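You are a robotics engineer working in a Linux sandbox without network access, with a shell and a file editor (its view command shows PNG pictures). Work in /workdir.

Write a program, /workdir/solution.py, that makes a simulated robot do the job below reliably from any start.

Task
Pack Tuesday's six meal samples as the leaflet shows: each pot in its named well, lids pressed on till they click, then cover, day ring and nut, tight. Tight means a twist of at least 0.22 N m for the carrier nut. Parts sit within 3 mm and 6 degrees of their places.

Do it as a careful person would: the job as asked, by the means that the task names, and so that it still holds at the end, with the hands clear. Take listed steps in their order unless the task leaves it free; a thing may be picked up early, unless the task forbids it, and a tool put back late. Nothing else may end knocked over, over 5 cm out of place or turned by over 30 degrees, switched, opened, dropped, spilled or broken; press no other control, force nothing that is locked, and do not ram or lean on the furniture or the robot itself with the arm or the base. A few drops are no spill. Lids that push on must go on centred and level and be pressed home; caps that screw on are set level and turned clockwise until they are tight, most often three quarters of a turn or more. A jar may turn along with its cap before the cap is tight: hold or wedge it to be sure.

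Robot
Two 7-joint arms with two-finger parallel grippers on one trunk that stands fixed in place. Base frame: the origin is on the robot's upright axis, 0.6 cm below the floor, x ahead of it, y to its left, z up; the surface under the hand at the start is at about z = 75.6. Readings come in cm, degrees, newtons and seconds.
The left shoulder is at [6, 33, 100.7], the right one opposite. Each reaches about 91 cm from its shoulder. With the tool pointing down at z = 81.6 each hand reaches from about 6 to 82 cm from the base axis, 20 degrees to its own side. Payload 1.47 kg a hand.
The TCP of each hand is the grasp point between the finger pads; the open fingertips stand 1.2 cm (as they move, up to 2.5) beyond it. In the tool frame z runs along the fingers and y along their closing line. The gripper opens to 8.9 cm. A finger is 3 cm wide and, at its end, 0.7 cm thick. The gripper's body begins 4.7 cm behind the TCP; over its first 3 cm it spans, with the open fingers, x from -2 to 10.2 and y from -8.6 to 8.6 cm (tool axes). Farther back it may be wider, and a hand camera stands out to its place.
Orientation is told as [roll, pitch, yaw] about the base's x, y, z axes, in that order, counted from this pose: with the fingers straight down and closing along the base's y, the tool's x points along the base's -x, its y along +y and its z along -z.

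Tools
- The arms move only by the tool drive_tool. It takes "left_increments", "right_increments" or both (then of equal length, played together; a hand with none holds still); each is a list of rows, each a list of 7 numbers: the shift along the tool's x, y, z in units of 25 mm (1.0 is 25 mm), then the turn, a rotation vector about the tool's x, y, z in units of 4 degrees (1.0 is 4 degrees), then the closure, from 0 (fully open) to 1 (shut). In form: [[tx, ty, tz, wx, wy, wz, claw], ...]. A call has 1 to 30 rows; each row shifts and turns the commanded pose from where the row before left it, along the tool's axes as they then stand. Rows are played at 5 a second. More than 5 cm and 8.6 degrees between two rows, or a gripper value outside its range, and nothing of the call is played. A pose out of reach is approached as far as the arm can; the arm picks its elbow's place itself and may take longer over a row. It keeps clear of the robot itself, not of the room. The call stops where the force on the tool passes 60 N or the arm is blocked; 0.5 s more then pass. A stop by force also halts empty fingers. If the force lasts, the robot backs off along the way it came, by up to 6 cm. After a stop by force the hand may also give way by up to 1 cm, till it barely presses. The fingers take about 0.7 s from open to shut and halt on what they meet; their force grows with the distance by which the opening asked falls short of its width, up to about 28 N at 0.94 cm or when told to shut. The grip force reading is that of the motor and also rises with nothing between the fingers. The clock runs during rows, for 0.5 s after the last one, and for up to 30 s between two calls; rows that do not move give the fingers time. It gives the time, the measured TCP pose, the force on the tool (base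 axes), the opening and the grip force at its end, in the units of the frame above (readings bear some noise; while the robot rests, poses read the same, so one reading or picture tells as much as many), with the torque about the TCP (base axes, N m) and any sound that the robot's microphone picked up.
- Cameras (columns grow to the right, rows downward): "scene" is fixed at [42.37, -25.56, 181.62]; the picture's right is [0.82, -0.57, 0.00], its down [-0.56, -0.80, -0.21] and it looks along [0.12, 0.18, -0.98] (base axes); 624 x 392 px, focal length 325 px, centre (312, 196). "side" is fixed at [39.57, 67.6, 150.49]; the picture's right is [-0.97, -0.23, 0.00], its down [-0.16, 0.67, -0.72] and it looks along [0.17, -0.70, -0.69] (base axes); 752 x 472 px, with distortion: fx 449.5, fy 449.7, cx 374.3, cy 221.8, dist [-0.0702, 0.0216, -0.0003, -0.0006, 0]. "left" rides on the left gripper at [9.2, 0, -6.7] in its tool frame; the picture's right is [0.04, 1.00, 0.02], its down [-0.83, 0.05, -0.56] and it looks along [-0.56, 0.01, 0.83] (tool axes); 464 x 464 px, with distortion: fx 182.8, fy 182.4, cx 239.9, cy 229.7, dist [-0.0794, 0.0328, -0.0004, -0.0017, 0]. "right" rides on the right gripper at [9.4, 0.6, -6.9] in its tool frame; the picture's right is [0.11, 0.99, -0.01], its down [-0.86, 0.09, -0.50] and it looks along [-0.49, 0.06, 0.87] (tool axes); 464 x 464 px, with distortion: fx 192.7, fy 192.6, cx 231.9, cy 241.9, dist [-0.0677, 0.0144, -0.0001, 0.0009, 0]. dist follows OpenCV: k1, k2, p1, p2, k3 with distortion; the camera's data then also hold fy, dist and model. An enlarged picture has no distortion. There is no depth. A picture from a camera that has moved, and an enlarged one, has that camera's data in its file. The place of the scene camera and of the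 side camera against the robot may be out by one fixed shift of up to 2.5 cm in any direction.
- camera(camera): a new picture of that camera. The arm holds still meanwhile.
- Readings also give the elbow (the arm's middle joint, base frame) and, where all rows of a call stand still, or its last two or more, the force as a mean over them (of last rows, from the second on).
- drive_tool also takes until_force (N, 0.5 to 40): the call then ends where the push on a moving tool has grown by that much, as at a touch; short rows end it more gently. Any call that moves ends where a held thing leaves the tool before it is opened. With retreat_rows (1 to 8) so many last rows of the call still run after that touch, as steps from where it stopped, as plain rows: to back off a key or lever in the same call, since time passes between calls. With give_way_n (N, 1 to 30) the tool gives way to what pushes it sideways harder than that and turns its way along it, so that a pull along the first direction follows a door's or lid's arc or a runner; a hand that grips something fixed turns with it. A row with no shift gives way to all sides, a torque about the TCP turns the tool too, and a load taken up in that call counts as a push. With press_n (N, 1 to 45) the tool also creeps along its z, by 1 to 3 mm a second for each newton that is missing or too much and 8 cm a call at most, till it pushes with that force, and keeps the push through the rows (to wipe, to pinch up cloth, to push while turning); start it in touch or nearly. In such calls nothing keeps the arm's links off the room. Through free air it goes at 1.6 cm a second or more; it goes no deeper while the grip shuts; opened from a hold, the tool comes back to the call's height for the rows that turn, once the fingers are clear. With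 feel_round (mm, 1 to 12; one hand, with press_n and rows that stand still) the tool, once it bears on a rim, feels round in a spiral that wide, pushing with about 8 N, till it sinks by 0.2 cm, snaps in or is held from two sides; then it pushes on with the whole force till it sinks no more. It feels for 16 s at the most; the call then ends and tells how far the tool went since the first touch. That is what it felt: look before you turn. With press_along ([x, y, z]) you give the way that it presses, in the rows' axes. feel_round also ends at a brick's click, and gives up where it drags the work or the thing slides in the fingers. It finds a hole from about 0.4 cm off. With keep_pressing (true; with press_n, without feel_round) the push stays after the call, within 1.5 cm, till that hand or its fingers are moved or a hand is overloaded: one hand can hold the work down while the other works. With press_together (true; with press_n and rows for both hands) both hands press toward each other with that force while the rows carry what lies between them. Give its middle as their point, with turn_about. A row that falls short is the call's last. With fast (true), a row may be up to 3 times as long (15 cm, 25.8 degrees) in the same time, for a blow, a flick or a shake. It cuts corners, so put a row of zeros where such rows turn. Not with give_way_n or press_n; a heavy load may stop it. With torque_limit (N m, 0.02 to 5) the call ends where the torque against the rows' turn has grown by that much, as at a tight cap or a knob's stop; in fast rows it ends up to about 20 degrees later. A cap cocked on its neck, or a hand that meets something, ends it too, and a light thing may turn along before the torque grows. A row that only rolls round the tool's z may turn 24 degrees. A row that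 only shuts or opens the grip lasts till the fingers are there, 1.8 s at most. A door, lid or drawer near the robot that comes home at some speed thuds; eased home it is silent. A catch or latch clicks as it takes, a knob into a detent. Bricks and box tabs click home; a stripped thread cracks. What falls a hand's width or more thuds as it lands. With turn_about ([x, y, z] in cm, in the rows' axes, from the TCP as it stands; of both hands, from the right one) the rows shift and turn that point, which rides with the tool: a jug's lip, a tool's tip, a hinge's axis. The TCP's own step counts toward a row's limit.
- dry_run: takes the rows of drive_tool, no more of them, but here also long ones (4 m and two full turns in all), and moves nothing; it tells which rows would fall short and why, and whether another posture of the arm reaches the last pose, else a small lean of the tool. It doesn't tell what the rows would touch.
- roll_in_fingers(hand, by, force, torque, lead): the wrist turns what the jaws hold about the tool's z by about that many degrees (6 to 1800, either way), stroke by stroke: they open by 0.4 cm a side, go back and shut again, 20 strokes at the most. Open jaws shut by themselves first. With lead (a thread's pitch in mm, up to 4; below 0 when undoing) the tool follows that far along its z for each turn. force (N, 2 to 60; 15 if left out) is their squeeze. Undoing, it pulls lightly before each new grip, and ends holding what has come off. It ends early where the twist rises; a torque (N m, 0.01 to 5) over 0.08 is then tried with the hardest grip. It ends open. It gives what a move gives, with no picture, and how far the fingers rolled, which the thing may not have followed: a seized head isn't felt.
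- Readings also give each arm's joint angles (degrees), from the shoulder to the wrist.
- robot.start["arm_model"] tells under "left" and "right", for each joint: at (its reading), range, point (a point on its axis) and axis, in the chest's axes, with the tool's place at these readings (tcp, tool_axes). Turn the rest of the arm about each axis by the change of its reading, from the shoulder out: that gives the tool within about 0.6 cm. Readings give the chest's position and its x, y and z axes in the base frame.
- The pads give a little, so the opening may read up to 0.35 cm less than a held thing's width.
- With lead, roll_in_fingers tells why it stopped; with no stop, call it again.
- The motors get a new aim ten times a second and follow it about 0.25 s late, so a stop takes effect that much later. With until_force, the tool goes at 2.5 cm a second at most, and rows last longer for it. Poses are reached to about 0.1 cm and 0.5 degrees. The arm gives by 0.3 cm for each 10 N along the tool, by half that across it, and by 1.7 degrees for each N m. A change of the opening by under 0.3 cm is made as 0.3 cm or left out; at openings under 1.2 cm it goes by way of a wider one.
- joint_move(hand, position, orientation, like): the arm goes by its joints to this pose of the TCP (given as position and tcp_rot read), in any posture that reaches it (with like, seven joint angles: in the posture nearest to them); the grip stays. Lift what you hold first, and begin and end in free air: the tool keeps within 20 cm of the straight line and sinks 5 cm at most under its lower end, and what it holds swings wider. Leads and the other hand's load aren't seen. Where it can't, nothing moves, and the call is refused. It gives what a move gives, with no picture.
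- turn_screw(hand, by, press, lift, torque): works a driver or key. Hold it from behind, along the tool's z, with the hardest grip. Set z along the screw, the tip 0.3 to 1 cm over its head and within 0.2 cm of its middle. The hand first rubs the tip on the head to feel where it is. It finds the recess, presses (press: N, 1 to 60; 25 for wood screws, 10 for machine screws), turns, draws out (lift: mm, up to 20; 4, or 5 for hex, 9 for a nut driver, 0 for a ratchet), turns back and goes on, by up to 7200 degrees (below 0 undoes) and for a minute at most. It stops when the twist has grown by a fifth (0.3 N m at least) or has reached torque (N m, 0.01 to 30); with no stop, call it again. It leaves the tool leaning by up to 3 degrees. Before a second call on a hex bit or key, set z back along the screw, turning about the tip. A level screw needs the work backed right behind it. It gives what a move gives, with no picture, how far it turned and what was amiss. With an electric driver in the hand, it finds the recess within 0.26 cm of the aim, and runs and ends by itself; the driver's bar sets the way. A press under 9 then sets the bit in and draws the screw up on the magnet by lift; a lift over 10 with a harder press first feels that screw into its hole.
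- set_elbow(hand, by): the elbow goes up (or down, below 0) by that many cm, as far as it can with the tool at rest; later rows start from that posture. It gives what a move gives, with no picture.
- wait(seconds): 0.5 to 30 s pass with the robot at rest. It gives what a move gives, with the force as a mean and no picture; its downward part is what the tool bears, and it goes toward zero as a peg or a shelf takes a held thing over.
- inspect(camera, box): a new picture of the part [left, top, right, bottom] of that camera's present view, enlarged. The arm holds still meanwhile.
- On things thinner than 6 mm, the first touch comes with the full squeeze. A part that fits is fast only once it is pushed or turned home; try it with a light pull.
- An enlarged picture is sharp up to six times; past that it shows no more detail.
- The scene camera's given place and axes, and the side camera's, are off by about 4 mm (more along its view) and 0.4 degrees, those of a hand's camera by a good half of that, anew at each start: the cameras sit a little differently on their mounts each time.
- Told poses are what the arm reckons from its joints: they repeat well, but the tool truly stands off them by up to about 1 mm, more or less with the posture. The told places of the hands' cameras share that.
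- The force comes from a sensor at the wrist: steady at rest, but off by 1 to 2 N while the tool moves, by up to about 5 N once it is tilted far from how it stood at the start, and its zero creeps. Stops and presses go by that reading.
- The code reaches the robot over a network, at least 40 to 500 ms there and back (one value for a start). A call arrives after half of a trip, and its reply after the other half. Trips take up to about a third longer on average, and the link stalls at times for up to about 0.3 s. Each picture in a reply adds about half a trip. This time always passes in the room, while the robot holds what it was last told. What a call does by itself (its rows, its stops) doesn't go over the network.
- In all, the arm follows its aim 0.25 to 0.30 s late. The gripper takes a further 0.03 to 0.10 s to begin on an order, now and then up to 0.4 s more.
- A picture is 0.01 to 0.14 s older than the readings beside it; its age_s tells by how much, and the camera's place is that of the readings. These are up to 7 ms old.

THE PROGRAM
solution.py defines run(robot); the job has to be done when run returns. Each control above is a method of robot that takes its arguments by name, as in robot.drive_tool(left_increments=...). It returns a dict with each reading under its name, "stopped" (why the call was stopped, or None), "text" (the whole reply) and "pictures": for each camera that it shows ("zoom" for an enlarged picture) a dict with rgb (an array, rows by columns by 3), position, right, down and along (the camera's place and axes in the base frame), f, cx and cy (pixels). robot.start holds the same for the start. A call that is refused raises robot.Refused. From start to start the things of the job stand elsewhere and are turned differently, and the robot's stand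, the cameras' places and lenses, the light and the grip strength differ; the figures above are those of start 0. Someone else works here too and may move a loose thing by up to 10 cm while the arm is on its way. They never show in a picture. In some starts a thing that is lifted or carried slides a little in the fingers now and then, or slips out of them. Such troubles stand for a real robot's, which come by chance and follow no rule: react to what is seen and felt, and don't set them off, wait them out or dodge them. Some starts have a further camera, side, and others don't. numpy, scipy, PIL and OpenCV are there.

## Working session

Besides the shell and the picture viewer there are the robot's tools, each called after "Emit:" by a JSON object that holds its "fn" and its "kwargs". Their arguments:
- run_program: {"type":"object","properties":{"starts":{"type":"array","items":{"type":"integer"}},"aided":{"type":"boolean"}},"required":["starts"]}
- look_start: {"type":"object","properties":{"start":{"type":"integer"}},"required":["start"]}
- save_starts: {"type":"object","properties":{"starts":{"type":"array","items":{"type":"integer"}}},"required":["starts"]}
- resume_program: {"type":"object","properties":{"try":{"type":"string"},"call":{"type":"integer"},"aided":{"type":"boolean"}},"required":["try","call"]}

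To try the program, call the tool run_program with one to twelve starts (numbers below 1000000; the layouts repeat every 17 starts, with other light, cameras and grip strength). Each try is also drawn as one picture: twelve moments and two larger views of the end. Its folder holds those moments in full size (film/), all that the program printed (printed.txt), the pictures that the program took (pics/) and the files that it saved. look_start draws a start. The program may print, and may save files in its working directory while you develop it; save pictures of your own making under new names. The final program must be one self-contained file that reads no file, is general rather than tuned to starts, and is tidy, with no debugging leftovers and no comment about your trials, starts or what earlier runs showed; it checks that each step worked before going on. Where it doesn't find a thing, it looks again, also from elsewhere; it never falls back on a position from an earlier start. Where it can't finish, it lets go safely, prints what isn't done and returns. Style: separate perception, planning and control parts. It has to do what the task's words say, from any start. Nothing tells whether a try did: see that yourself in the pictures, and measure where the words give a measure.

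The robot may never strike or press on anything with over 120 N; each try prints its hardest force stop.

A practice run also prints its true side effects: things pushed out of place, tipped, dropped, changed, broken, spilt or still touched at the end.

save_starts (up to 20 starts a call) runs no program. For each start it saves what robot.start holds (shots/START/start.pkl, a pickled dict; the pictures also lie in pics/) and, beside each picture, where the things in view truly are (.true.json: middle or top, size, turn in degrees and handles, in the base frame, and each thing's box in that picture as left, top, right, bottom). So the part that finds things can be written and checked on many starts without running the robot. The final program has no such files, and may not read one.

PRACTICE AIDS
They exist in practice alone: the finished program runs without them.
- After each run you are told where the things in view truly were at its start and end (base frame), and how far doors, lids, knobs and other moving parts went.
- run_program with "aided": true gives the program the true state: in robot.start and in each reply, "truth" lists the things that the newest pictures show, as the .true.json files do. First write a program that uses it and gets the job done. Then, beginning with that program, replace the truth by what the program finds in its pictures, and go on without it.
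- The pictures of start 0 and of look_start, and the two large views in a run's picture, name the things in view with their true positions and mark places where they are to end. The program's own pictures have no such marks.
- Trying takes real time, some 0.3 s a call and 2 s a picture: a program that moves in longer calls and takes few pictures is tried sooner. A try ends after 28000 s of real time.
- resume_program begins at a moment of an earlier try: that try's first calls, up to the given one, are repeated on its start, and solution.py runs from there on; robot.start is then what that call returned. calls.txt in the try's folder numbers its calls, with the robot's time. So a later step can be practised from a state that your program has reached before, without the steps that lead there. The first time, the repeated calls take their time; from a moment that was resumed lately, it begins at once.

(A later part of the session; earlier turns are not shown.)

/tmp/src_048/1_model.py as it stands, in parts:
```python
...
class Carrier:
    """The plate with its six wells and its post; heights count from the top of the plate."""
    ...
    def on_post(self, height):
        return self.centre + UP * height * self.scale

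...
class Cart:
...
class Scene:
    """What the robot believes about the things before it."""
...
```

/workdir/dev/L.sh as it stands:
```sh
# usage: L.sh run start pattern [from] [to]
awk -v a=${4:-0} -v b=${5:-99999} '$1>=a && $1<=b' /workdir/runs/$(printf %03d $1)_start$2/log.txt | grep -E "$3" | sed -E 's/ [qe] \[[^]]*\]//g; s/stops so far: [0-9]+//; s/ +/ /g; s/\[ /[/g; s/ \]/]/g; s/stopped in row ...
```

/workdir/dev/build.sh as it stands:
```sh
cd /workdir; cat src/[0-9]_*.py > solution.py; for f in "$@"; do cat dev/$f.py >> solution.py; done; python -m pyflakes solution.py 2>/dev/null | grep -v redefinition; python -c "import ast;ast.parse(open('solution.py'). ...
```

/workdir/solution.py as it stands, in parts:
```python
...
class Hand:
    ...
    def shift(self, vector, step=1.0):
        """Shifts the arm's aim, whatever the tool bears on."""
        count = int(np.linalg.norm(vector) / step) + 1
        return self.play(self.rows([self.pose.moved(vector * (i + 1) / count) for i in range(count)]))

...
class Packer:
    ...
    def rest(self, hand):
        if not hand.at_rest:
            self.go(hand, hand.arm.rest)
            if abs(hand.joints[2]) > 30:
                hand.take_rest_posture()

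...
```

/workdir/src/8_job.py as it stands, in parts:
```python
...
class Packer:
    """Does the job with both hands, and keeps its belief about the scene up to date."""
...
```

```bash
cd /workdir && W=150 bash dev/L.sh 54 222222 '.' 5 38; grep SURVEY runs/053_start222222/log.txt | cut -c1-120; grep -n "def calibrate_camera" -A22 src/2_vision.py
```

```text
 6 81 l travel<view [68.98 11. 106.07] F [-0.2 -0.1 0.9] Tz 0.0 w 8.88
 8 84 l travel<view [71.49 13.21 95.63] F [-0.1 0.2 0.6] Tz -0.02 w 8.88
 10 89 l travel<view [69.62 7.26 96.34] F [-0.6 -0.1 0.] Tz -0.01 w 8.88
 12 90 l set_fingers<touch_plate [69.62 7.25 96.34] F [-0.5 -0.1 0.] Tz -0.02 w 0.0
 13 92 l travel<dip [69.43 7.61 90.36] F [0. 0.2 0.3] Tz 0.0 w 0.0
 14 99 l feel<dip [69.41 7.61 84.42] F [-0.3 0.4 -0.1] Tz -0.01 w 0.0
 15 102 l feel<dip [69.42 7.74 81.91] F [-0.1 0.4 0.1] Tz 0.0 w 0.0
 16 109 l feel<touch [69.42 7.58 78.93] F [-0.1 0.2 0.] Tz 0.0 w 0.0
 17 112 l feel<touch [69.47 7.57 78.42] F [-0.2 0.3 0.1] Tz 0.0 w 0.0 TOUCH 10
 18 115 l shift<touch_plate [69.35 7.54 89.74] F [0.2 0.4 -0.1] Tz -0.01 w 0.0
 19 117 l travel<dip [77.85 11.66 89.98] F [0. -0.1 0.1] Tz -0.01 w 8.88
 20 119 l feel<dip [77.93 11.74 89.49] F [-0.9 0.2 1.3] Tz 0.0 w 8.88 TOUCH 7
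 21 121 l shift<dip [77.9 11.69 93.72] F [-0.1 -0.3 0.4] Tz 0.0 w 8.88
 21 121 !! Setback: the left hand met something above the carrier.
 21 121 STEP peas pot
 22 124 l take_rest_posture<calibrate [32.95 50.01 99.95] F [-0.1 0.1 -0.2] Tz 0.0 w 8.88
 23 124 r take_rest_posture<calibrate [32.99 -50.01 99.96] F [-0.7 -0.4 0.2] Tz -0.01 w 8.88
 25 131 l travel<view [69. 11.12 106.28] F [-0.4 0.3 0.6] Tz -0.01 w 8.88
 27 134 l travel<view [71.56 13.14 95.68] F [0.1 -0.1 0.6] Tz -0.01 w 8.88
 29 139 l travel<view [69.64 7.25 96.4] F [-0.5 -0.2 0.3] Tz 0.0 w 8.88
 31 141 l set_fingers<touch_plate [69.62 7.27 96.38] F [-0.7 -0.2 0.2] Tz -0.01 w 0.0
 32 142 l travel<dip [69.5 7.61 90.32] F [-0.4 0.1 0.1] Tz 0.0 w 0.0
 33 149 l feel<dip [69.43 7.59 84.32] F [-0.2 0.4 -0.2] Tz -0.01 w 0.0
 34 152 l feel<dip [69.35 7.59 81.76] F [-0.3 0.3 0.2] Tz 0.0 w 0.0
 35 159 l feel<touch [69.4 7.63 78.82] F [-0.3 0.3 0.2] Tz 0.0 w 0.0
 36 162 l feel<touch [69.39 7.6 78.4] F [-1. 0.6 2.1] Tz 0.0 w 0.0 TOUCH 9
 37 164 l shift<touch_plate [69.33 7.61 89.74] F [-0.3 0.3 -0.5] Tz -0.01 w 0.0
 38 167 l travel<dip [77.91 11.58 89.94] F [-0.5 -0.2 0.1] Tz 0.0 w 8.88
 59   142 SURVEY k 0.878 [65.93 10.01 75.97] [44.94  9.46 74.9 ] 1.5 2 17 of 17 [('cover', 70.2, 32.6), ('soup pot', 62.
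233:def calibrate_camera(views, carrier):
234-    """Fits the carrier, of known height, together with the error of the camera that took the views."""
235-    results = [fit_carrier(views, carrier, [1, 1, 0.005, 3, 0.04], search, mount_spread=[0.25] * 6)
236-               for search in (1.5, 0.8, 0.5)]
237-    return max(results, key=lambda result: result[1].support)
238-
239-
```

```bash
cd /workdir && dev/E <<'E'
sub(8,'''        self.scene = Scene(carrier, Cart(carrier.on_post(-Carrier.PLATE_HEIGHT) - [24, 0, 0], 0.0))
''','''        nearest_cart = Cart(carrier.on_post(-Carrier.PLATE_HEIGHT) - [24, 0, 0], 0.0)
        self.scene = Scene(carrier, self.scene.cart if self.scene else nearest_cart)
''')
E
cat > dev/x11.py <<'E'

_i0=Packer.__init__
def _i1(s,robot):
    _i0(s,robot);s.scene=Scene(Carrier(np.array([66,10,76.]),0,.88),Cart(np.array([42.5,10,75.5]),0.0))
Packer.__init__=_i1
E
bash dev/build.sh debug x11
```

```text
(no output)
```

Emit:
{"fn": "resume_program", "kwargs": {"try": "052_start222222", "call": 28}}

```text
start 222222: the program ran to its end; ended at 1287 s after 556 calls; force stops 0; side effects: none; picture: runs/055_start222222/film.png
truly, at the start (base frame, cm): sample carrier middle [66.0, 10.1, 80.4], turned -106.0 degrees; soup sample pot middle [62.9, -17.3, 77.9], turned 99.0 degrees; stew sample pot middle [57.4, 34.2, 77.9], turned -174.0 degrees; peas sample pot middle [61.4, 39.7, 77.9], turned 133.0 degrees; mash sample pot middle [56.3, 27.8, 77.9], turned -176.0 degrees; carrots sample pot middle [65.0, -25.0, 77.9], turned -15.0 degrees; berries sample pot middle [59.5, -10.3, 77.9], turned -122.0 degrees; carrier cover middle [70.3, 32.6, 76.2], turned -7.0 degrees; tuesday ring middle [69.8, -15.1, 75.9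], turned 112.0 degrees; sample lid middle [49.7, 27.2, 76.0], turned 146.0 degrees; sample lid middle [49.8, 42.4, 76.0], turned 76.0 degrees; sample lid middle [50.3, 35.3, 76.0], turned -158.0 degrees; sample lid middle [56.7, -25.4, 76.0], turned 116.0 degrees; sample lid middle [51.3, -11.9, 76.0], turned 107.0 degrees; sample lid middle [55.5, -18.7, 76.0], turned 75.0 degrees; carrier nut middle [74.8, -10.0, 76.2], turned 177.0 degrees
truly, at the end (base frame, cm): sample carrier middle [67.0, 11.3, 80.4], turned -99.0 degrees; soup sample pot middle [67.8, 17.7, 78.6], turned 88.0 degrees; stew sample pot middle [72.9, 13.6, 78.6], turned 136.0 degrees; peas sample pot middle [71.9, 7.3, 78.6], turned 59.0 degrees; mash sample pot middle [65.8, 4.9, 78.6], turned 127.0 degrees; carrots sample pot middle [60.9, 8.9, 78.6], turned -66.0 degrees; berries sample pot middle [61.9, 15.3, 78.6], turned -137.0 degrees; carrier cover middle [66.9, 11.3, 82.5], turned -26.0 degrees; tuesday ring middle [66.9, 11.3, 83.9], turned 179.0 degrees; sample lid middle [60.9, 8.9, 80.9], turned -113.0 degrees; sample lid middle [65.8, 4.9, 80.9], turned 82.0 degrees; sample lid middle [72.9, 13.6, 80.9], turned 80.0 degrees; sample lid middle [61.9, 15.3, 80.9], turned 42.0 degrees; sample lid middle [71.9, 7.3, 80.9], turned 92.0 degrees; sample lid middle [67.8, 17.7, 80.9], turned 84.0 degrees; carrier nut middle [67.0, 11.3, 85.3], turned 50.0 degrees
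648 Setback: the lid slipped out of the left hand.
755 Setback: the fingers read 3.8 cm, not the width of the lid.
755 Setback in setting down: the right hand has no clear way.
943 Setback: the cover slipped out of the left hand.
1287 All is packed, every lid clicked and the nut took 0.33 N m.
```

```bash
cd /workdir && n=$(grep "lid slipped" runs/055_start222222/log.txt | awk '{print $1}' | head -1); W=150 bash dev/L.sh 55 222222 '.' $((n+20)) $((n+48)) | grep -v ASM | cut -c1-150 | head -40; W=130 bash dev/L.sh 55 222222 'PLAN|turn_over|FALLEN' $((n+49)) $((n+110))
```

```text
302 686 r travel<view [65.1 -16.21 107.37] F [-0.8 -0.7 0.6] Tz 0.01 w 8.88
303 686 SURVEY k 0.875 [70.91 9.22 76.01] [44.98 8.32 74.95] 2.0 2 6 of 6 [('cover', 70.2, 32.6), ('lid', 65.8, -2.0), ('Tuesday ring', 69.7, -15.1), 
304 696 r travel<rest [32.88 -49.92 99.86] F [-0.6 -0.7 0.6] Tz 0.0 w 8.88
305 700 l travel<draw_carrier_near [71.03 9.25 90.91] F [-0.8 -0.6 1.5] Tz 0.01 w 3.63
307 702 l feel<draw_carrier_near [70.85 9.18 87.56] F [-1.2 -0.1 1.6] Tz -0.01 w 3.63
308 704 l set_fingers<draw_carrier_near [70.86 9.22 87.55] F [-1.2 0.7 1.5] Tz -0.01 w 0.69
309 708 l feel<draw_carrier_near [66.86 11.41 87.55] F [0.8 -1.4 1.8] Tz -0.04 w 0.69
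310 709 l set_fingers<draw_carrier_near [66.85 11.42 87.55] F [-1.1 -0.1 1.4] Tz -0.01 w 3.75
311 710 l shift<draw_carrier_near [66.88 11.34 91.1] F [-1. -0.1 1.3] Tz -0.01 w 3.75
312 710 PLAN lid right cost 3.2 tilt 20 spins 105 206 [65.85 -1.99 74.94] [66.02 5.09 80.28] True
313 717 l travel<rest [33.05 50.18 100.12] F [-1. 0.1 1.1] Tz 0.0 w 3.75
314 723 r travel<pick [65.98 -2.08 81.2] F [-0.7 -0.3 0.6] Tz -0.03 w 6.07
315 723 FIT pick lid [-0.49 0.21 -0.02] lean 0.0 sup 0.89 73 [65.36 -1.78 74.92]
316 725 r feel<pick [65.46 -1.76 79.81] F [-0.6 -0.1 0.5] Tz -0.04 w 6.07
317 727 r feel<pick [65.33 -1.8 78.14] F [-0.5 -0.3 0.6] Tz -0.03 w 6.07
318 728 r set_fingers<grip [65.34 -1.81 78.16] F [-0.5 -0.4 0.9] Tz -0.02 w 5.29
319 730 r shift<pick [65.31 -1.83 81.33] F [-0.8 -0.3 0.5] Tz -0.04 w 5.29
320 736 r travel<turn_over [56.18 -3.15 97.08] F [-0.3 1.1 1.4] Tz -0.09 w 5.29
321 737 r travel<turn_over [56. -3.24 97.41] F [-0.2 1. 1.5] Tz -0.08 w 5.29
322 737 FIT held lid [-0.07 0.02 -0.07] turn 5.4 sup 0.81 67
323 744 l travel<turn_over [54.34 8.4 97.27] F [-2.2 1.3 2.5] Tz 0.26 w 6.83
324 745 l travel<turn_over [55.14 7.03 97.15] F [-2. 1.3 2.6] Tz 0.26 w 6.83
325 750 l feel<turn_over [55.76 1.01 97.49] F [-2. 1.3 2.7] Tz 0.25 w 6.83
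326 752 l set_fingers<grip [56.26 1.58 97.37] F [-1.1 1.6 2.5] Tz 0.25 w 3.84 stopped in row 1 (left hand): the held thing left the tool; the commande
327 753 l set_fingers<turn_over [56.24 1.54 97.38] F [-2. 1.2 2.8] Tz 0.24 w 6.83
328 755 l shift<turn_over [55.63 7.65 97.39] F [-1.9 0.9 2.7] Tz 0.25 w 6.83
328 755 !! Setback: the fingers read 3.8 cm, not the width of the lid.
328 755 STEP lid on the mash pot
328 755 !! Setback in setting down: the right hand has no clear way.
329 764 r feel<make_safe [55.52 -0.8 99.92] F [-1.2 -0.4 0.9] Tz -0.02 w 5.29
330 770 r feel<make_safe [55.51 -0.08 93.79] F [0.2 -0.6 0.7] Tz -0.05 w 5.29 TOUCH 23
353 817 PLAN lid left cost 0.9 tilt 10 spins 130 205 [55.43 -0.3 74.95] [65.91 4.99 80.28] True
361 844 l travel<turn_over [55.92 2.86 97.42] F [-2.3 0.9 2.4] Tz 0.29 w 5.29
363 851 r travel<turn_over [55.29 -8.4 97.52] F [-0.1 0.7 1.] Tz -0.01 w 6.88
364 852 r travel<turn_over [56.06 -7.03 97.42] F [0.2 0.4 1.3] Tz 0.04 w 6.88
365 857 r feel<turn_over [56. -1. 97.42] F [-0.2 0.7 1.2] Tz -0.01 w 6.88
367 859 l set_fingers<turn_over [55.92 2.85 97.42] F [-2.1 1. 2.7] Tz 0.24 w 6.88
368 861 l shift<turn_over [55.84 8.95 97.33] F [-2.2 1. 2.7] Tz 0.25 w 6.88
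377 885 PLAN lid left cost 0.9 tilt 10 spins 129 205 [55.93 0.38 74.95] [65.91 4.99 80.28] True
```

```bash
cd /workdir && grep -n "def turn_over" -A75 src/8_job.py && grep -n "def make_safe" -A50 src/8_job.py && grep -n "def rest" -A30 src/8_job.py src/6_control.py
```

```text
274:    def turn_over(self, giver):
275-        """Rights a part that is held upside down: the other hand takes it from below and sets it down."""
276-        taker = self.other(giver)
277-        self.go(giver, plan_handover(self.scene, giver.arm, giver.held))
278-        part = self.check_grasp(giver, giver.look(giver.load.rims()[:, :3])).turned_over()
279-        grasp, away = crossing_grasp(part, giver.pose), (hover_height(part) + 3.0) * part.axis
280-        goal, place = plan_set_down(self.scene, taker.arm, grasp, grasp.to_tool(part))
281-        opening = taker.opening = part.grip_width + 4 * FINGER_GAP
282-        self.go(taker, grasp.moved(away))
283-        try:
284-            if not taker.feel(grasp, 5.0, 0.3):
285-                raise Setback(f"the fingers met something on their way to the held {part.name}")
286-            taker.grip(part)
287-        except Setback:
288-            taker.set_fingers(opening)
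289-            taker.shift(away)
290-            raise
291-        giver.set_fingers(opening)
292-        giver.shift(-away)
293-        self.rest(giver)
294-        self.set_down(taker, goal, place)
295-
296-    def insert(self, hand, step, place, rise):
297-        """Puts the held part into the carrier, looking at both just before."""
298-        depth = (step.entry - step.seat) * self.scene.carrier.scale
299-        self.go(hand, place.raised(rise))
300-        for _ in range(3):
301-            goal = step.goal(self.scene)
302-            view = hand.look([hand.load.top, goal.base + 5 * hand.facing], goal.radius + 2.5)
303-            self.track_carrier(view, self.check_grasp(hand, view).solids())
304-            self.lower(hand, step.goal(self.scene), depth)
305-            if self.ease_in(hand, goal, depth):
306-                self.release(hand)
307-                return
308-            hand.shift((rise - hand.height_over(goal) + 0.4) * UP)
309-        raise Setback(f"the {step.part} doesn't go into its seat")
310-
311-    def check_seat(self, hand, step):
312-        """Tells whether the part is at its seat; it counts as packed only if it sits right."""
313-        goal = step.goal(self.scene)
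314-        view = hand.look([goal.top, goal.base + 5 * hand.facing], goal.radius + 3.0)
315-        offset = self.track_carrier(view, goal.solids())
316-        goal = step.goal(self.scene)
317-        cores = [solid.shrunk(0.2) for solid in self.scene.things()]
318-        _, seated_fit = find_seated(view, goal.moved(offset), cores)
319-        askew, askew_fit = fit_part([view], goal.moved(offset), UNSETTLED, 0.8, cores)
320-        if seated_fit.support > max(CLEAR_FIT, askew_fit.support - 0.12):
321-            self.scene.packed[step.name] = goal
322-        elif askew_fit.support > CLEAR_FIT and (askew.middle - offset - goal.middle)[2] > -0.6:
323-            self.scene.loose.append(askew)
324-        else:
325-            return False
326-        return True
327-
328-    def look_at_seat(self, step):
329-        """Goes to see whether the step's part is at its seat."""
330-        goal = step.goal(self.scene)
331-        if not (transfer := plan_direct(self.scene, self.arms, goal, goal, hover_height(goal))):
332-            return False
333-        hand = self.hand_of(transfer.arm)
334-        hand.opening = FULL_OPENING
335-        self.go_alone(hand, transfer.place.raised(hover_height(goal) + 4))
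336-        return self.check_seat(hand, step)
337-
338-    def seek_missing(self, step, views):
339-        """A part that doesn't stand on the cart may have been left in its seat, or have fallen."""
340-        needed = sum(later.part == step.part and later.name not in self.scene.packed for later in STEPS)
341-        found = [part for part in self.scene.loose if part.name == step.part]
342-        doubtful = [part for part in found if part.clarity < SURE_SIGHT]
343-        if step.name in self.scene.packed or len(found) - len(doubtful) >= needed:
344-            return
345-        sure = [part for part in self.scene.loose if part not in doubtful]
346-        if self.look_at_seat(step):
347-            self.scene.loose = [part for part in self.scene.loose if part not in doubtful]
348-        elif fallen := find_fallen(views, replace(self.scene, loose=sure), step.part):
349-            apart = [part for part in doubtful if level_distance(part.middle, fallen.middle) > part.radius]
511:    def make_safe(self):
512-        """Empties the hands and draws them back from what they touch."""
513-        for hand in self.hands:
514-            if hand.held is not None:
515-                try:
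516-                    self.set_down(hand, *plan_set_down(self.scene, hand.arm, hand.pose, hand.held))
517-                except Setback as setback:
518-                    print(f"Setback in setting down: {setback}.")
519-            if hand.held is not None:
520-                level = aligned(hand.pose, hand.held, hand.load.upright_at(hand.load.base))
521-                hand.feel(level.raised(self.scene.carrier.table - level.position[2]), by=level)
522-            if hand.width > hand.opening + 0.3:
523-                hand.let_go()
524-            if self.scene and hand.pose.position[2] < self.scene.carrier.table + 15:
525-                hand.back_off(4.0)
526-
527-    def attempt(self, action, *arguments):
528-        """Tries an action, looking at everything anew after each setback; tells whether it worked."""
529-        for spin in ATTEMPTS:
530-            for arm in self.arms:
531-                arm.favoured_spin = spin
532-            try:
533-                action(*arguments)
534-                return True
535-            except (Setback, self.robot.Refused, ValueError) as setback:  # a fit with no data: ValueError
536-                print(f"Setback: {setback}.")
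537-                self.surveyed = False
538-        return False
539-
540-    def withdraw(self):
541-        self.make_safe()
542-        for hand in self.hands if self.scene else ():
543-            self.rest(hand)
544-
545-    def pack(self, steps):
546-        """Takes the steps in their order, and gives those that are left undone."""
547-        undone = list(steps)
548-        while undone and self.attempt(self.do, undone[0]):
549-            undone.pop(0)
550-        self.attempt(self.withdraw)
551-        return undone
552-
553-
554-def run(robot):
555-    packer = Packer(robot)
556-    if undone := packer.pack(STEPS):
557-        print("Not done: " + ", ".join(step.name for step in undone))
558-    else:
559-        print(f"All is packed, every lid clicked and the nut took {packer.nut_twist:.2f} N m.")
src/8_job.py:63:    def rest(self, hand):
src/8_job.py-64-        if not hand.at_rest:
src/8_job.py-65-            self.go(hand, hand.arm.rest)
src/8_job.py-66-            if abs(hand.joints[2]) > 30:
src/8_job.py-67-                hand.take_rest_posture()
src/8_job.py-68-
src/8_job.py-69-    def go_alone(self, hand, pose):
src/8_job.py-70-        self.rest(self.other(hand))
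src/8_job.py-71-        self.go(hand, pose)
src/8_job.py-72-
src/8_job.py-73-    def dip(self, hand, pose):
src/8_job.py-74-        """Feels its way straight down to a pose beside the post; gives the way back up."""
src/8_job.py-75-        rise = max(self.scene.carrier.on_post(Carrier.ROD_TOP)[2] + 4.0 - pose.position[2], 0.0)
src/8_job.py-76-        self.go_alone(hand, pose.raised(rise))
src/8_job.py-77-        if not hand.feel(pose, 5.0, 0.2):
src/8_job.py-78-            hand.shift(rise * UP)
src/8_job.py-79-            raise Setback(f"the {hand.side} hand met something above the carrier")
src/8_job.py-80-        return rise * UP
src/8_job.py-81-
src/8_job.py-82-    def viewpoint(self, hand, target, spin, tilt, distance):
src/8_job.py-83-        """A pose in free air to look at the target from; each new attempt looks from another side."""
src/8_job.py-84-        outline, solids = hand_outline(FULL_OPENING), [*self.scene.obstacles(), hand.arm.other_at_rest]
src/8_job.py-85-        spin += abs(hand.arm.favoured_spin - ATTEMPTS[0]) / 4
src/8_job.py-86-        poses = [hand.viewpoint(target, spin, tilt, distance).moved(np.array([-back, 0, back / 2]))
src/8_job.py-87-                 for back in range(0, 16, 2)]
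src/8_job.py-88-        return poses[clearances(poses, outline, solids, 2.5).argmax()]
src/8_job.py-89-
src/8_job.py-90-    def view(self, hand, target, radius, spin, tilt, distance):
src/8_job.py-91-        """Takes the hand's camera to a viewpoint and looks at the target."""
src/8_job.py-92-        hand.opening = FULL_OPENING
src/8_job.py-93-        self.go_alone(hand, self.viewpoint(hand, target, spin, tilt, distance))
```

```bash
cd /workdir && sed -n 1,273p src/8_job.py
```

```text
# ======================================================================================
# The job
# ======================================================================================

@dataclass(frozen=True)
class Step:
    """A part's way into the carrier; heights are nominal and count from the top of the plate."""
    name: str
    part: str
    pot: str      # the pot whose well it goes to, or "" for the post
    entry: float  # the height of its underside at which it begins to fit in
    seat: float   # and that at which it comes to rest by itself

    def goal(self, scene):
        carrier = scene.carrier
        foot = carrier.well(self.pot) if self.pot else carrier.centre
        return Part(self.part, kind_of(self.part), carrier.scale, foot + self.seat * carrier.scale * UP)


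STEPS = (*(Step(pot, pot, pot, Carrier.WELL_HEIGHT, 0.0) for pot in POTS),
         *(Step(lid_step(pot), "lid", pot, 5.9, 4.88) for pot in POTS),
         Step("cover", "cover", "", Carrier.ROD_TOP, Carrier.SHOULDER),
         Step("day ring", "Tuesday ring", "", Carrier.ROD_TOP, 8.37),
         Step("nut", "nut", "", Carrier.ROD_TOP, 10.3))
WORK_AREA = np.array([55.0, 5.0, 76.8])  # about where the carrier is sought at first
LID_HOME, LID_FORCE, LID_PEAKS = 4.7, 28.0, (35, 41, 47, 52)
NUT_HOME, NUT_PITCH, HOLDING_FORCE = 9.67, 0.125, 12.0
NUT_TWISTS = (0.38, 0.33, 0.28)  # N m; the lesser ones serve where the pads slip first
ATTEMPTS = (70, 70, 130, 30, 190, 100, 250)  # the wrists' favoured spin in each attempt at a step


class Packer:
    """Does the job with both hands, and keeps its belief about the scene up to date."""

    def __init__(self, robot):
        self.robot = robot
        self.hands = [Hand(robot, "left"), Hand(robot, "right")]
        self.arms = [hand.arm for hand in self.hands]
        self.scene = None
        self.calibrated = self.surveyed = False
        self.nut_twist = None  # N m, once the nut is tight

    def hand_of(self, arm):
        return self.hands[self.arms.index(arm)]

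    def other(self, hand):
        return self.hands[1 - self.hands.index(hand)]

    # ---- moving about ----

    def go(self, hand, pose):
        """Takes the hand to a pose in free air, clear of the scene and of the other hand."""
        carrier, other = self.scene.carrier, self.other(hand)
        if hand.held is None:
            later = hand_outline(hand.opening)
        else:
            later = hand_outline(hand.width, hand.held.moved(-0.8 * hand.held.grip_depth * hand.pose.axes[2]))
        outline = np.vstack([hand_outline(hand.width, hand.held), later])
        solids = [*self.scene.obstacles(), *hand_space(other.pose, other.width)]
        over_pots = carrier.table + 6.5 * carrier.scale + 1.6
        hand.travel(hand.arm.route(hand.pose, pose, outline, solids, over_pots))

    def rest(self, hand):
        if not hand.at_rest:
            self.go(hand, hand.arm.rest)
            if abs(hand.joints[2]) > 30:
                hand.take_rest_posture()

    def go_alone(self, hand, pose):
        self.rest(self.other(hand))
        self.go(hand, pose)

    def dip(self, hand, pose):
        """Feels its way straight down to a pose beside the post; gives the way back up."""
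        rise = max(self.scene.carrier.on_post(Carrier.ROD_TOP)[2] + 4.0 - pose.position[2], 0.0)
        self.go_alone(hand, pose.raised(rise))
        if not hand.feel(pose, 5.0, 0.2):
            hand.shift(rise * UP)
            raise Setback(f"the {hand.side} hand met something above the carrier")
        return rise * UP

    def viewpoint(self, hand, target, spin, tilt, distance):
        """A pose in free air to look at the target from; each new attempt looks from another side."""
        outline, solids = hand_outline(FULL_OPENING), [*self.scene.obstacles(), hand.arm.other_at_rest]
        spin += abs(hand.arm.favoured_spin - ATTEMPTS[0]) / 4
        poses = [hand.viewpoint(target, spin, tilt, distance).moved(np.array([-back, 0, back / 2]))
                 for back in range(0, 16, 2)]
        return poses[clearances(poses, outline, solids, 2.5).argmax()]

    def view(self, hand, target, radius, spin, tilt, distance):
        """Takes the hand's camera to a viewpoint and looks at the target."""
        hand.opening = FULL_OPENING
        self.go_alone(hand, self.viewpoint(hand, target, spin, tilt, distance))
        return hand.look(target, radius)

    def view_wells(self, hand, spin):
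        """A close view of the empty carrier."""
        centre = self.scene.carrier.centre
        hand.opening = FULL_OPENING
        way_up = self.dip(hand, self.viewpoint(hand, centre, spin, 0, 16))
        view = hand.look(centre, 11)
        hand.shift(way_up)
        return view

    # ---- finding things ----

    def first_sight(self):
        """A rough place of the carrier, from whichever camera shows it."""
        def pictures():
            yield from (hand.lens for hand in self.hands)
            yield self.robot.camera(camera="scene")["pictures"]["scene"]
            for across, hand in itertools.product((10, 28), self.hands):
                hand.travel([hand.arm.pose_at(np.array([42, across * hand.arm.sign, 112.0]), 35)])
                picture = self.robot.camera(camera=hand.side)["pictures"][hand.side]
                hand.travel([hand.arm.rest])
                yield picture

        for picture in pictures():
            if carrier := sight_carrier(View(picture), WORK_AREA, 34):
                return carrier
        raise Setback("no camera shows the carrier")

    def circle_carrier(self, hand):
        """Three views of the empty carrier from different sides, and what they make of it."""
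        views, sightings = [], []
        for radius, spin, tilt, distance in ((20, 100, 0, 38), (13, 160, -10, 27), (12.5, 35, 22, 28)):
            middle = self.scene.carrier.centre
            views.append(self.view(hand, middle, radius, spin, tilt, distance))
            sightings.append(sight_carrier(views[-1], middle, radius + 5))
            if sightings[-1] is None:
                raise Setback(f"the {hand.side} camera doesn't show the carrier")
            self.scene.carrier = sightings[0]
        self.scene.carrier = triangulate_carrier(views, sightings)
        return views

    def touch_plate(self, hand):
        """The height of the carrier's plate, felt on the floor of a well."""
        pose = plan_touch(self.scene, hand.arm)
        hand.set_fingers(0.0)
        way_up = self.dip(hand, pose.raised(3.0))
        if not hand.touch(pose.raised(-2.5)):
            raise Setback("the fingers didn't meet the carrier's plate")
        height = lowest(hand.pose, hand_outline(0.0))
        hand.shift(way_up + 3.0 * UP)
        return height

    def calibrate(self):
        """Measures the empty carrier and, by it, how each hand's camera sits on its mount."""
        for hand in self.hands:
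            hand.take_rest_posture()
        carrier = self.first_sight()
        nearest_cart = Cart(carrier.on_post(-Carrier.PLATE_HEIGHT) - [24, 0, 0], 0.0)
        self.scene = Scene(carrier, self.scene.cart if self.scene else nearest_cart)
        height, all_views, carriers = None, [], []
        for hand in sorted(self.hands, key=lambda hand: level_distance(hand.arm.shoulder, carrier.centre)):
            views = self.circle_carrier(hand)
            height = height or self.touch_plate(hand)
            self.scene.carrier = at_height(self.scene.carrier, views[0], height)
            views += [self.view_wells(hand, spin) for spin in (40, 120)]
            self.scene.carrier, fit = calibrate_camera(views, self.scene.carrier)
            carriers.append(self.scene.carrier)
            if (fit.support < 0.78 or np.abs(fit.values[-6:]).max() > 1.2
                    or level_distance(carriers[0].centre, carriers[-1].centre) > 0.6):
                raise Setback("the views of the carrier don't agree")
            hand.mount_error = fit.values[-6:]
            all_views += [view.corrected(hand.mount_error) for view in views]
        carrier = replace(carriers[-1], scale=np.mean([carrier.scale for carrier in carriers]))
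        self.scene.carrier = replace(carrier, names=name_wells(all_views, carrier))
        self.calibrated = True

    def survey(self):
        """Finds the carrier, the trays and every standing part anew; gives its views of the cart."""
        hands = sorted(self.hands, key=lambda hand: hand.at_rest)
        views = []
        for hand, spin in itertools.product(hands, (80, 140)):
            views.append(self.view(hand, self.scene.carrier.centre, 22, spin, 0, 40))
            if found := find_assembly(views[-1], replace(self.scene, loose=[])):
                self.scene = replace(found, loose=self.scene.loose)
                break
        else:
            raise Setback("the carrier isn't to be seen")

        carrier, trays, fronts, backs = self.scene.carrier, [], [], []
        for hand in hands:
            def beside(x, y, z=0.0):
                return carrier.on_post(-Carrier.PLATE_HEIGHT) + [x, y * hand.arm.sign, z]

            backs.append(self.view(hand, beside(15, 17, 9), 18, 25, 35, 38))
            fronts.append(self.view(hand, beside(-14, 10), 22, 80, 0, 36))
            above = [self.view(hand, beside(-1, 26), 25, spin, 0, 41) for spin in (135, 45)]
            score, tray = find_tray([*above, fronts[-1]], beside(0, 26), carrier.scale)
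            trays += [tray] if score > 0.35 else []
            views += above
        cart = find_cart(fronts, backs, carrier, trays)
        self.scene = replace(self.scene, cart=cart, trays=trays, loose=[])
        wanted = [step.part for step in STEPS if step.name not in self.scene.packed]
        views += fronts + backs
        find_parts(views, self.scene, [*wanted, *SPARE_PARTS])
        self.surveyed = True
        return views

    def track_carrier(self, view, blockers=()):
        """Brings the belief about the carrier in line with a close view.

        Gives the small upward shift with which this view shows everything.
        """
        scene, fit = fit_assembly([view], self.scene, 0.6, blockers)
        if fit.support < CLEAR_ASSEMBLY:
            raise Setback("the carrier isn't where it was")
        self.scene = scene
        return fit.values[2] * UP

    # ---- handling parts ----

    def pick(self, hand, transfer):
        """Looks at the part from just above it, grips it and lifts it; tells whether it is right side up."""
        part, rise = transfer.part, hover_height(transfer.part)
        hand.opening = min(part.grip_width + 2 * FINGER_GAP, FULL_OPENING)
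        self.go_alone(hand, transfer.pick.backed(rise))
        view = hand.look([part.base, part.top], part.radius + 1.0)
        cores = [solid.shrunk(0.2) for solid in self.scene.things([part])]
        seen, fit = find_loose(view, part, cores)
        if fit.support < CLEAR_FIT or level_distance(seen.middle, part.middle) > 0.8:
            raise Setback(f"the {part.name} isn't where it was")
        grasp = transfer.pick.moved(seen.base - part.base, seen.axes @ part.axes.T, part.base)
        if not (hand.feel(grasp.backed(rise - 1.5)) and hand.feel(grasp, 5.0, 0.25)):
            raise Setback(f"the fingers met something on their way down to the {part.name}")
        hand.grip(seen)
        self.scene.loose.remove(part)
        hand.shift(rise * UP)
        return not lies_upside_down(view, seen, cores)

    def check_grasp(self, hand, view):
        """Measures how the held part sits in the fingers now."""
        seen, fit = find_held(view, hand.load, hand.pose.axes)
        if fit.support < CLEAR_FIT:
            raise Setback(f"the {seen.name} doesn't sit in the fingers as it did")
        hand.held = hand.pose.to_tool(seen)
        return seen

    def lower(self, hand, goal, depth):
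        """Lowers the held part onto its goal till it touches, slowly over the last `depth` cm."""
        pose = aligned(hand.pose, hand.held, goal)
        if hand.feel(pose.raised(depth + 0.6), 6.0):
            hand.feel(pose.raised(-0.25), 6.0, 0.25, by=pose.raised(depth + 0.3))

    def ease_in(self, hand, goal, depth):
        """Feels for the way in, if the held part has caught; tells whether it is far enough in to let go."""
        enough = max(0.35, depth - 1.2)
        if enough <= hand.height_over(goal) < depth + 0.45:
            hand.feel(hand.pose.raised(-hand.height_over(goal) - 0.25), 7.0, 0.2)
        if enough <= hand.height_over(goal) < depth + 0.45:
            hand.feel_round()
        return hand.height_over(goal) < enough

    def release(self, hand):
        """Takes the push off the held part, lets it go and rises clear of it."""
        part = hand.load
        if hand.force[2] > 3:
            hand.shift(0.06 * (hand.force[2] - 1.5) * UP)
        hand.let_go()
        hand.shift(hover_height(part) * UP)

    def set_down(self, hand, goal, place):
        """Stands the held part on a free place."""
        self.go(hand, place.raised(3.0))
        self.check_grasp(hand, hand.look([hand.load.base, hand.load.top], goal.radius + 1.0))
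        self.lower(hand, goal, 0.2)
        if hand.height_over(goal) > 0.8:
            raise Setback(f"something lies where the {goal.name} was to be set down")
        self.release(hand)
        self.scene.loose.append(goal)
```

```bash
cd /workdir && sed -n 349,512p src/8_job.py
```

```text
            apart = [part for part in doubtful if level_distance(part.middle, fallen.middle) > part.radius]
            self.scene.loose = [*sure, fallen, *apart[:needed - 1]]

    def bring(self, step):
        """One carry towards the step's seat."""
        goal = step.goal(self.scene)
        parts = sorted((part for part in self.scene.loose if part.name == step.part),
                       key=lambda part: level_distance(part.base, goal.base))
        if not parts:
            raise Setback(f"the {step.part} isn't to be seen")
        rise = (step.entry - step.seat) * goal.scale + max(2.0, goal.grip_depth + 0.3)
        transfer = plan_transfer(self.scene, self.arms, parts, goal, rise)
        hand = self.hand_of(transfer.arm)
        if not self.pick(hand, transfer):
            self.turn_over(hand)
        elif transfer.goal is goal:
            self.insert(hand, step, transfer.place, rise)
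            if not self.check_seat(hand, step):
                raise Setback(f"the {step.part} isn't at its seat")
        else:
            self.set_down(hand, transfer.goal, transfer.place)

    def draw_carrier_near(self):
        """Slides the carrier by its post, if it has been pushed to where the hands can't work on it."""
        carrier, shift = self.scene.carrier, plan_carrier_shift(self.scene)
        knob = Part("post", "nut", carrier.scale, carrier.on_post(NUT_HOME))
        if shift is None or not (transfer := plan_direct(self.scene, self.arms, knob, knob, 3.5)):
            return
        hand = self.hand_of(transfer.arm)
        opening = hand.opening = knob.grip_width + 2 * FINGER_GAP
        self.go_alone(hand, transfer.pick.raised(3.5))
        self.track_carrier(hand.look(knob.base, 9.0))
        if not hand.feel(transfer.pick.moved(self.scene.carrier.centre - carrier.centre)):
            raise Setback("the fingers met something on their way down to the post")
        hand.set_fingers(0.0)
        start = hand.pose.position
        hand.feel(hand.pose.moved(shift), 15.0, 0.3)
        self.scene = self.scene.with_carrier_moved((hand.pose.position - start) * LEVEL, 0.0)
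        hand.set_fingers(opening)
        hand.shift(3.5 * UP)
        self.track_carrier(hand.look(knob.base + shift, 9.0))

    def lids_home(self):
        """Whether as many lids have clicked as are on the pots."""
        lids = sum(part.kind == "lid" for part in self.scene.packed.values())
        return sum(hand.clicks for hand in self.hands) >= lids

    def press_lid(self, step):
        """Pushes on the lid's middle, harder and harder, until it clicks."""
        lid = self.scene.packed[step.name]
        hands = sorted(self.hands, key=lambda hand: level_distance(hand.pose.position, lid.base))
        arm, pose = plan_press(self.scene, [hand.arm for hand in hands], lid.top, hands[0].pose)
        hand = self.hand_of(arm)
        hand.opening = 0.0
        self.go_alone(hand, pose.raised(1.8))
        hand.set_fingers(0.0)
        self.track_carrier(hand.look(lid.top + 5 * hand.facing, 7.0))
        if not hand.touch(pose.raised(-1.1)):
            raise Setback(f"the fingers didn't meet the {step.name}")
        hand.press(LID_FORCE, LID_PEAKS, self.lids_home)
        if not self.lids_home():
            del self.scene.packed[step.name]
            raise Setback(f"the {step.name} didn't click")
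        lid = self.scene.packed[step.name]
        self.scene.packed[step.name] = lid.moved((LID_HOME - step.seat) * lid.scale * UP)

    def hold_carrier(self, hand, pose):
        """Bears down on the carrier's plate, so that the carrier can't turn along with the nut."""
        if hand.feel(pose.raised(0.5)):
            hand.touch(pose.raised(-1.0))
        if np.linalg.norm(hand.pose.position - pose.position) > 0.85:
            raise Setback("the fingers didn't come to rest on the carrier's plate")
        hand.push_down(HOLDING_FORCE)

    def tighten_nut(self):
        """Screws the nut down with one hand while the other holds the carrier."""
        nut = self.scene.packed["nut"]
        opening = nut.grip_width + 1.4
        position = grasp_pose(nut, 0, 0, 0.55).position
        plan = plan_screwing(self.scene, self.arms, position, opening)
        turner, holder = self.hand_of(plan.turner), self.hand_of(plan.holder)
        above = plan.turner.pose_at(position, np.mean(plan.spins)).raised(3.5)

        def nut_shift():
            self.sight_nut(turner)
            return self.scene.packed["nut"].base - nut.base

        turner.opening, holder.opening = opening, 0.0
        self.go_alone(turner, above)
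        if self.nut_twist is None:
            self.go(holder, plan.hold.moved(nut_shift() * LEVEL - 7 * plan.hold.axes[:, 2]))
            self.hold_carrier(holder, plan.hold.moved(nut_shift() * LEVEL))
            start = plan.turner.pose_at(position + nut_shift(), plan.spins[0])
            turner.travel([start.raised(3.0)])
            if not (turner.feel(start.raised(1.8)) and turner.feel(start, 5.0, 0.25)):
                raise Setback("the fingers met something on their way down to the nut")
            self.nut_twist = self.screw(turner, holder, abs(plan.spins[1] - plan.spins[0]), opening)
            turner.shift(3.5 * UP)
            turner.travel([above])
            holder.back_off(8.0)
            self.rest(holder)
        gap = self.sight_nut(turner)
        if gap > 0.3 or self.nut_twist is None:
            self.nut_twist = None
            raise Setback(f"the nut isn't tight; it stands {gap:.1f} cm above the day ring")

    def sight_nut(self, hand):
        """Finds the nut on its thread from above, and gives its gap to the day ring."""
        view = hand.look(self.scene.packed["nut"].base, 9.0)
        offset = self.track_carrier(view, hand_solids(self.other(hand).pose, self.other(hand).width))
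        nut, fit = find_seated(view, self.scene.packed["nut"])
        if fit.support < CLEAR_FIT:
            del self.scene.packed["nut"]
            raise Setback("the nut isn't on the post")
        self.scene.packed["nut"] = nut
        return (nut.base - offset - self.scene.carrier.on_post(NUT_HOME))[2]

    def screw(self, turner, holder, sweep, opening):
        """Runs the nut down stroke by stroke, then tightens it; gives the twist that it took, or None."""
        lead = -NUT_PITCH * self.scene.carrier.scale * sweep / 360 * UP
        first_spin, lowest = turner.arm.spin(turner.pose), turner.pose.position[2] - 0.7
        for _ in range(int(9 * 360 / sweep)):
            turner.set_fingers(0.0)
            yielding = 0.01 * turner.force * LEVEL
            free = turner.roll(sweep, 8.0, yielding + lead * (turner.pose.position[2] > lowest),
                               torque_limit=0.09)
            yielding = 0.01 * turner.force * LEVEL
            turner.set_fingers(opening)
            turner.roll(-abs(turner.arm.spin(turner.pose) - first_spin), 8.0, yielding)
            if not free:
                break
        holder.push_down(HOLDING_FORCE)  # a stop takes the push off both hands
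        for wanted in NUT_TWISTS:
            reached = turner.twist(wanted, 39)
            turner.set_fingers(opening)
            if reached >= wanted:
                return reached
            turner.roll(-abs(turner.arm.spin(turner.pose) - first_spin), 8.0)
        return None

    # ---- the order of things ----

    def do(self, step):
        """Takes one step, from whatever state an earlier attempt has left."""
        if not self.surveyed:
            self.make_safe()
            if not self.calibrated:
                self.calibrate()
            self.seek_missing(step, self.survey())
            self.draw_carrier_near()
        for _ in range(5):
            if step.name not in self.scene.packed:
                self.bring(step)
        if step.name not in self.scene.packed:
            raise Setback(f"the {step.part} doesn't stay in its seat")
        if step.part == "lid":
            self.press_lid(step)
        if step.part == "nut":
            self.tighten_nut()
        if not self.lids_home():
            raise Setback("a lid has come loose")

    def make_safe(self):
        """Empties the hands and draws them back from what they touch."""
```

```bash
cd /workdir && dev/E <<'E'
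sub(8, """            taker.shift(away)
            raise
""", """            taker.shift(away)
            self.rest(taker)
            raise
""")
E
bash dev/build.sh && python dev/lint.py; grep -nE "open\(|truth|pickle|_log|imwrite|debug" solution.py; wc -l solution.py; diff out/banked_052.py solution.py
```

```text
UNDEFINED self in top 191
UNDEFINED self in top 290
unused globals set()
unused members set()
unknown attributes {'camera', 'Refused', 'drive_tool', 'inspect', 'start', 'joint_move'}
2152 solution.py
1305a1306,1308
> PUSH_LEANS = (0, 8, 16, 24, 32)  # fingers that point away from the shoulder reach farther
> 
> 
1312a1316,1327
> def plan_touch(scene, arm):
>     """A pose with the shut fingers on the floor of an empty well, as upright as the arm's reach allows."""
>     outline, solids = hand_outline(0.0) + [0, 0, 0, 1.0], [scene.cart.shelf(), *scene.carrier.post()]
>     for lean in PUSH_LEANS:
>         poses = [fingertips_at(arm, well, spin, lean * heading(bearing(well - arm.shoulder) - 90))
>                  for well in scene.carrier.wells() for spin in range(20, 341, 10)]
>         cost, pose = best_pose(arm, poses, outline, solids, 5.0)
>         if cost < np.inf:
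>             return pose
>     raise Setback("no well is in reach")
> 
> 
1316c1331
<     for lean, arm in itertools.product((0, 8, 16, 24, 32), arms):
---
>     for lean, arm in itertools.product(PUSH_LEANS, arms):
1715,1721c1730
<         carrier = self.scene.carrier
<         poses = [fingertips_at(hand.arm, well, spin, np.zeros(3))
<                  for well in carrier.wells() for spin in range(20, 341, 10)]
<         cost, pose = best_pose(hand.arm, poses, hand_outline(0.0) + [0, 0, 0, 1.0],
<                                [self.scene.cart.shelf(), *carrier.post()], 5.0)
<         if cost == np.inf:
<             raise Setback("no well is in reach")
---
>         pose = plan_touch(self.scene, hand.arm)
1726c1735
<         height = hand.pose.position[2] - tip_length(0.0)
---
>         height = lowest(hand.pose, hand_outline(0.0))
1735c1744,1745
<         self.scene = Scene(carrier, Cart(carrier.on_post(-Carrier.PLATE_HEIGHT) - [24, 0, 0], 0.0))
---
>         nearest_cart = Cart(carrier.on_post(-Carrier.PLATE_HEIGHT) - [24, 0, 0], 0.0)
>         self.scene = Scene(carrier, self.scene.cart if self.scene else nearest_cart)
1871a1882
>             self.rest(taker)
```

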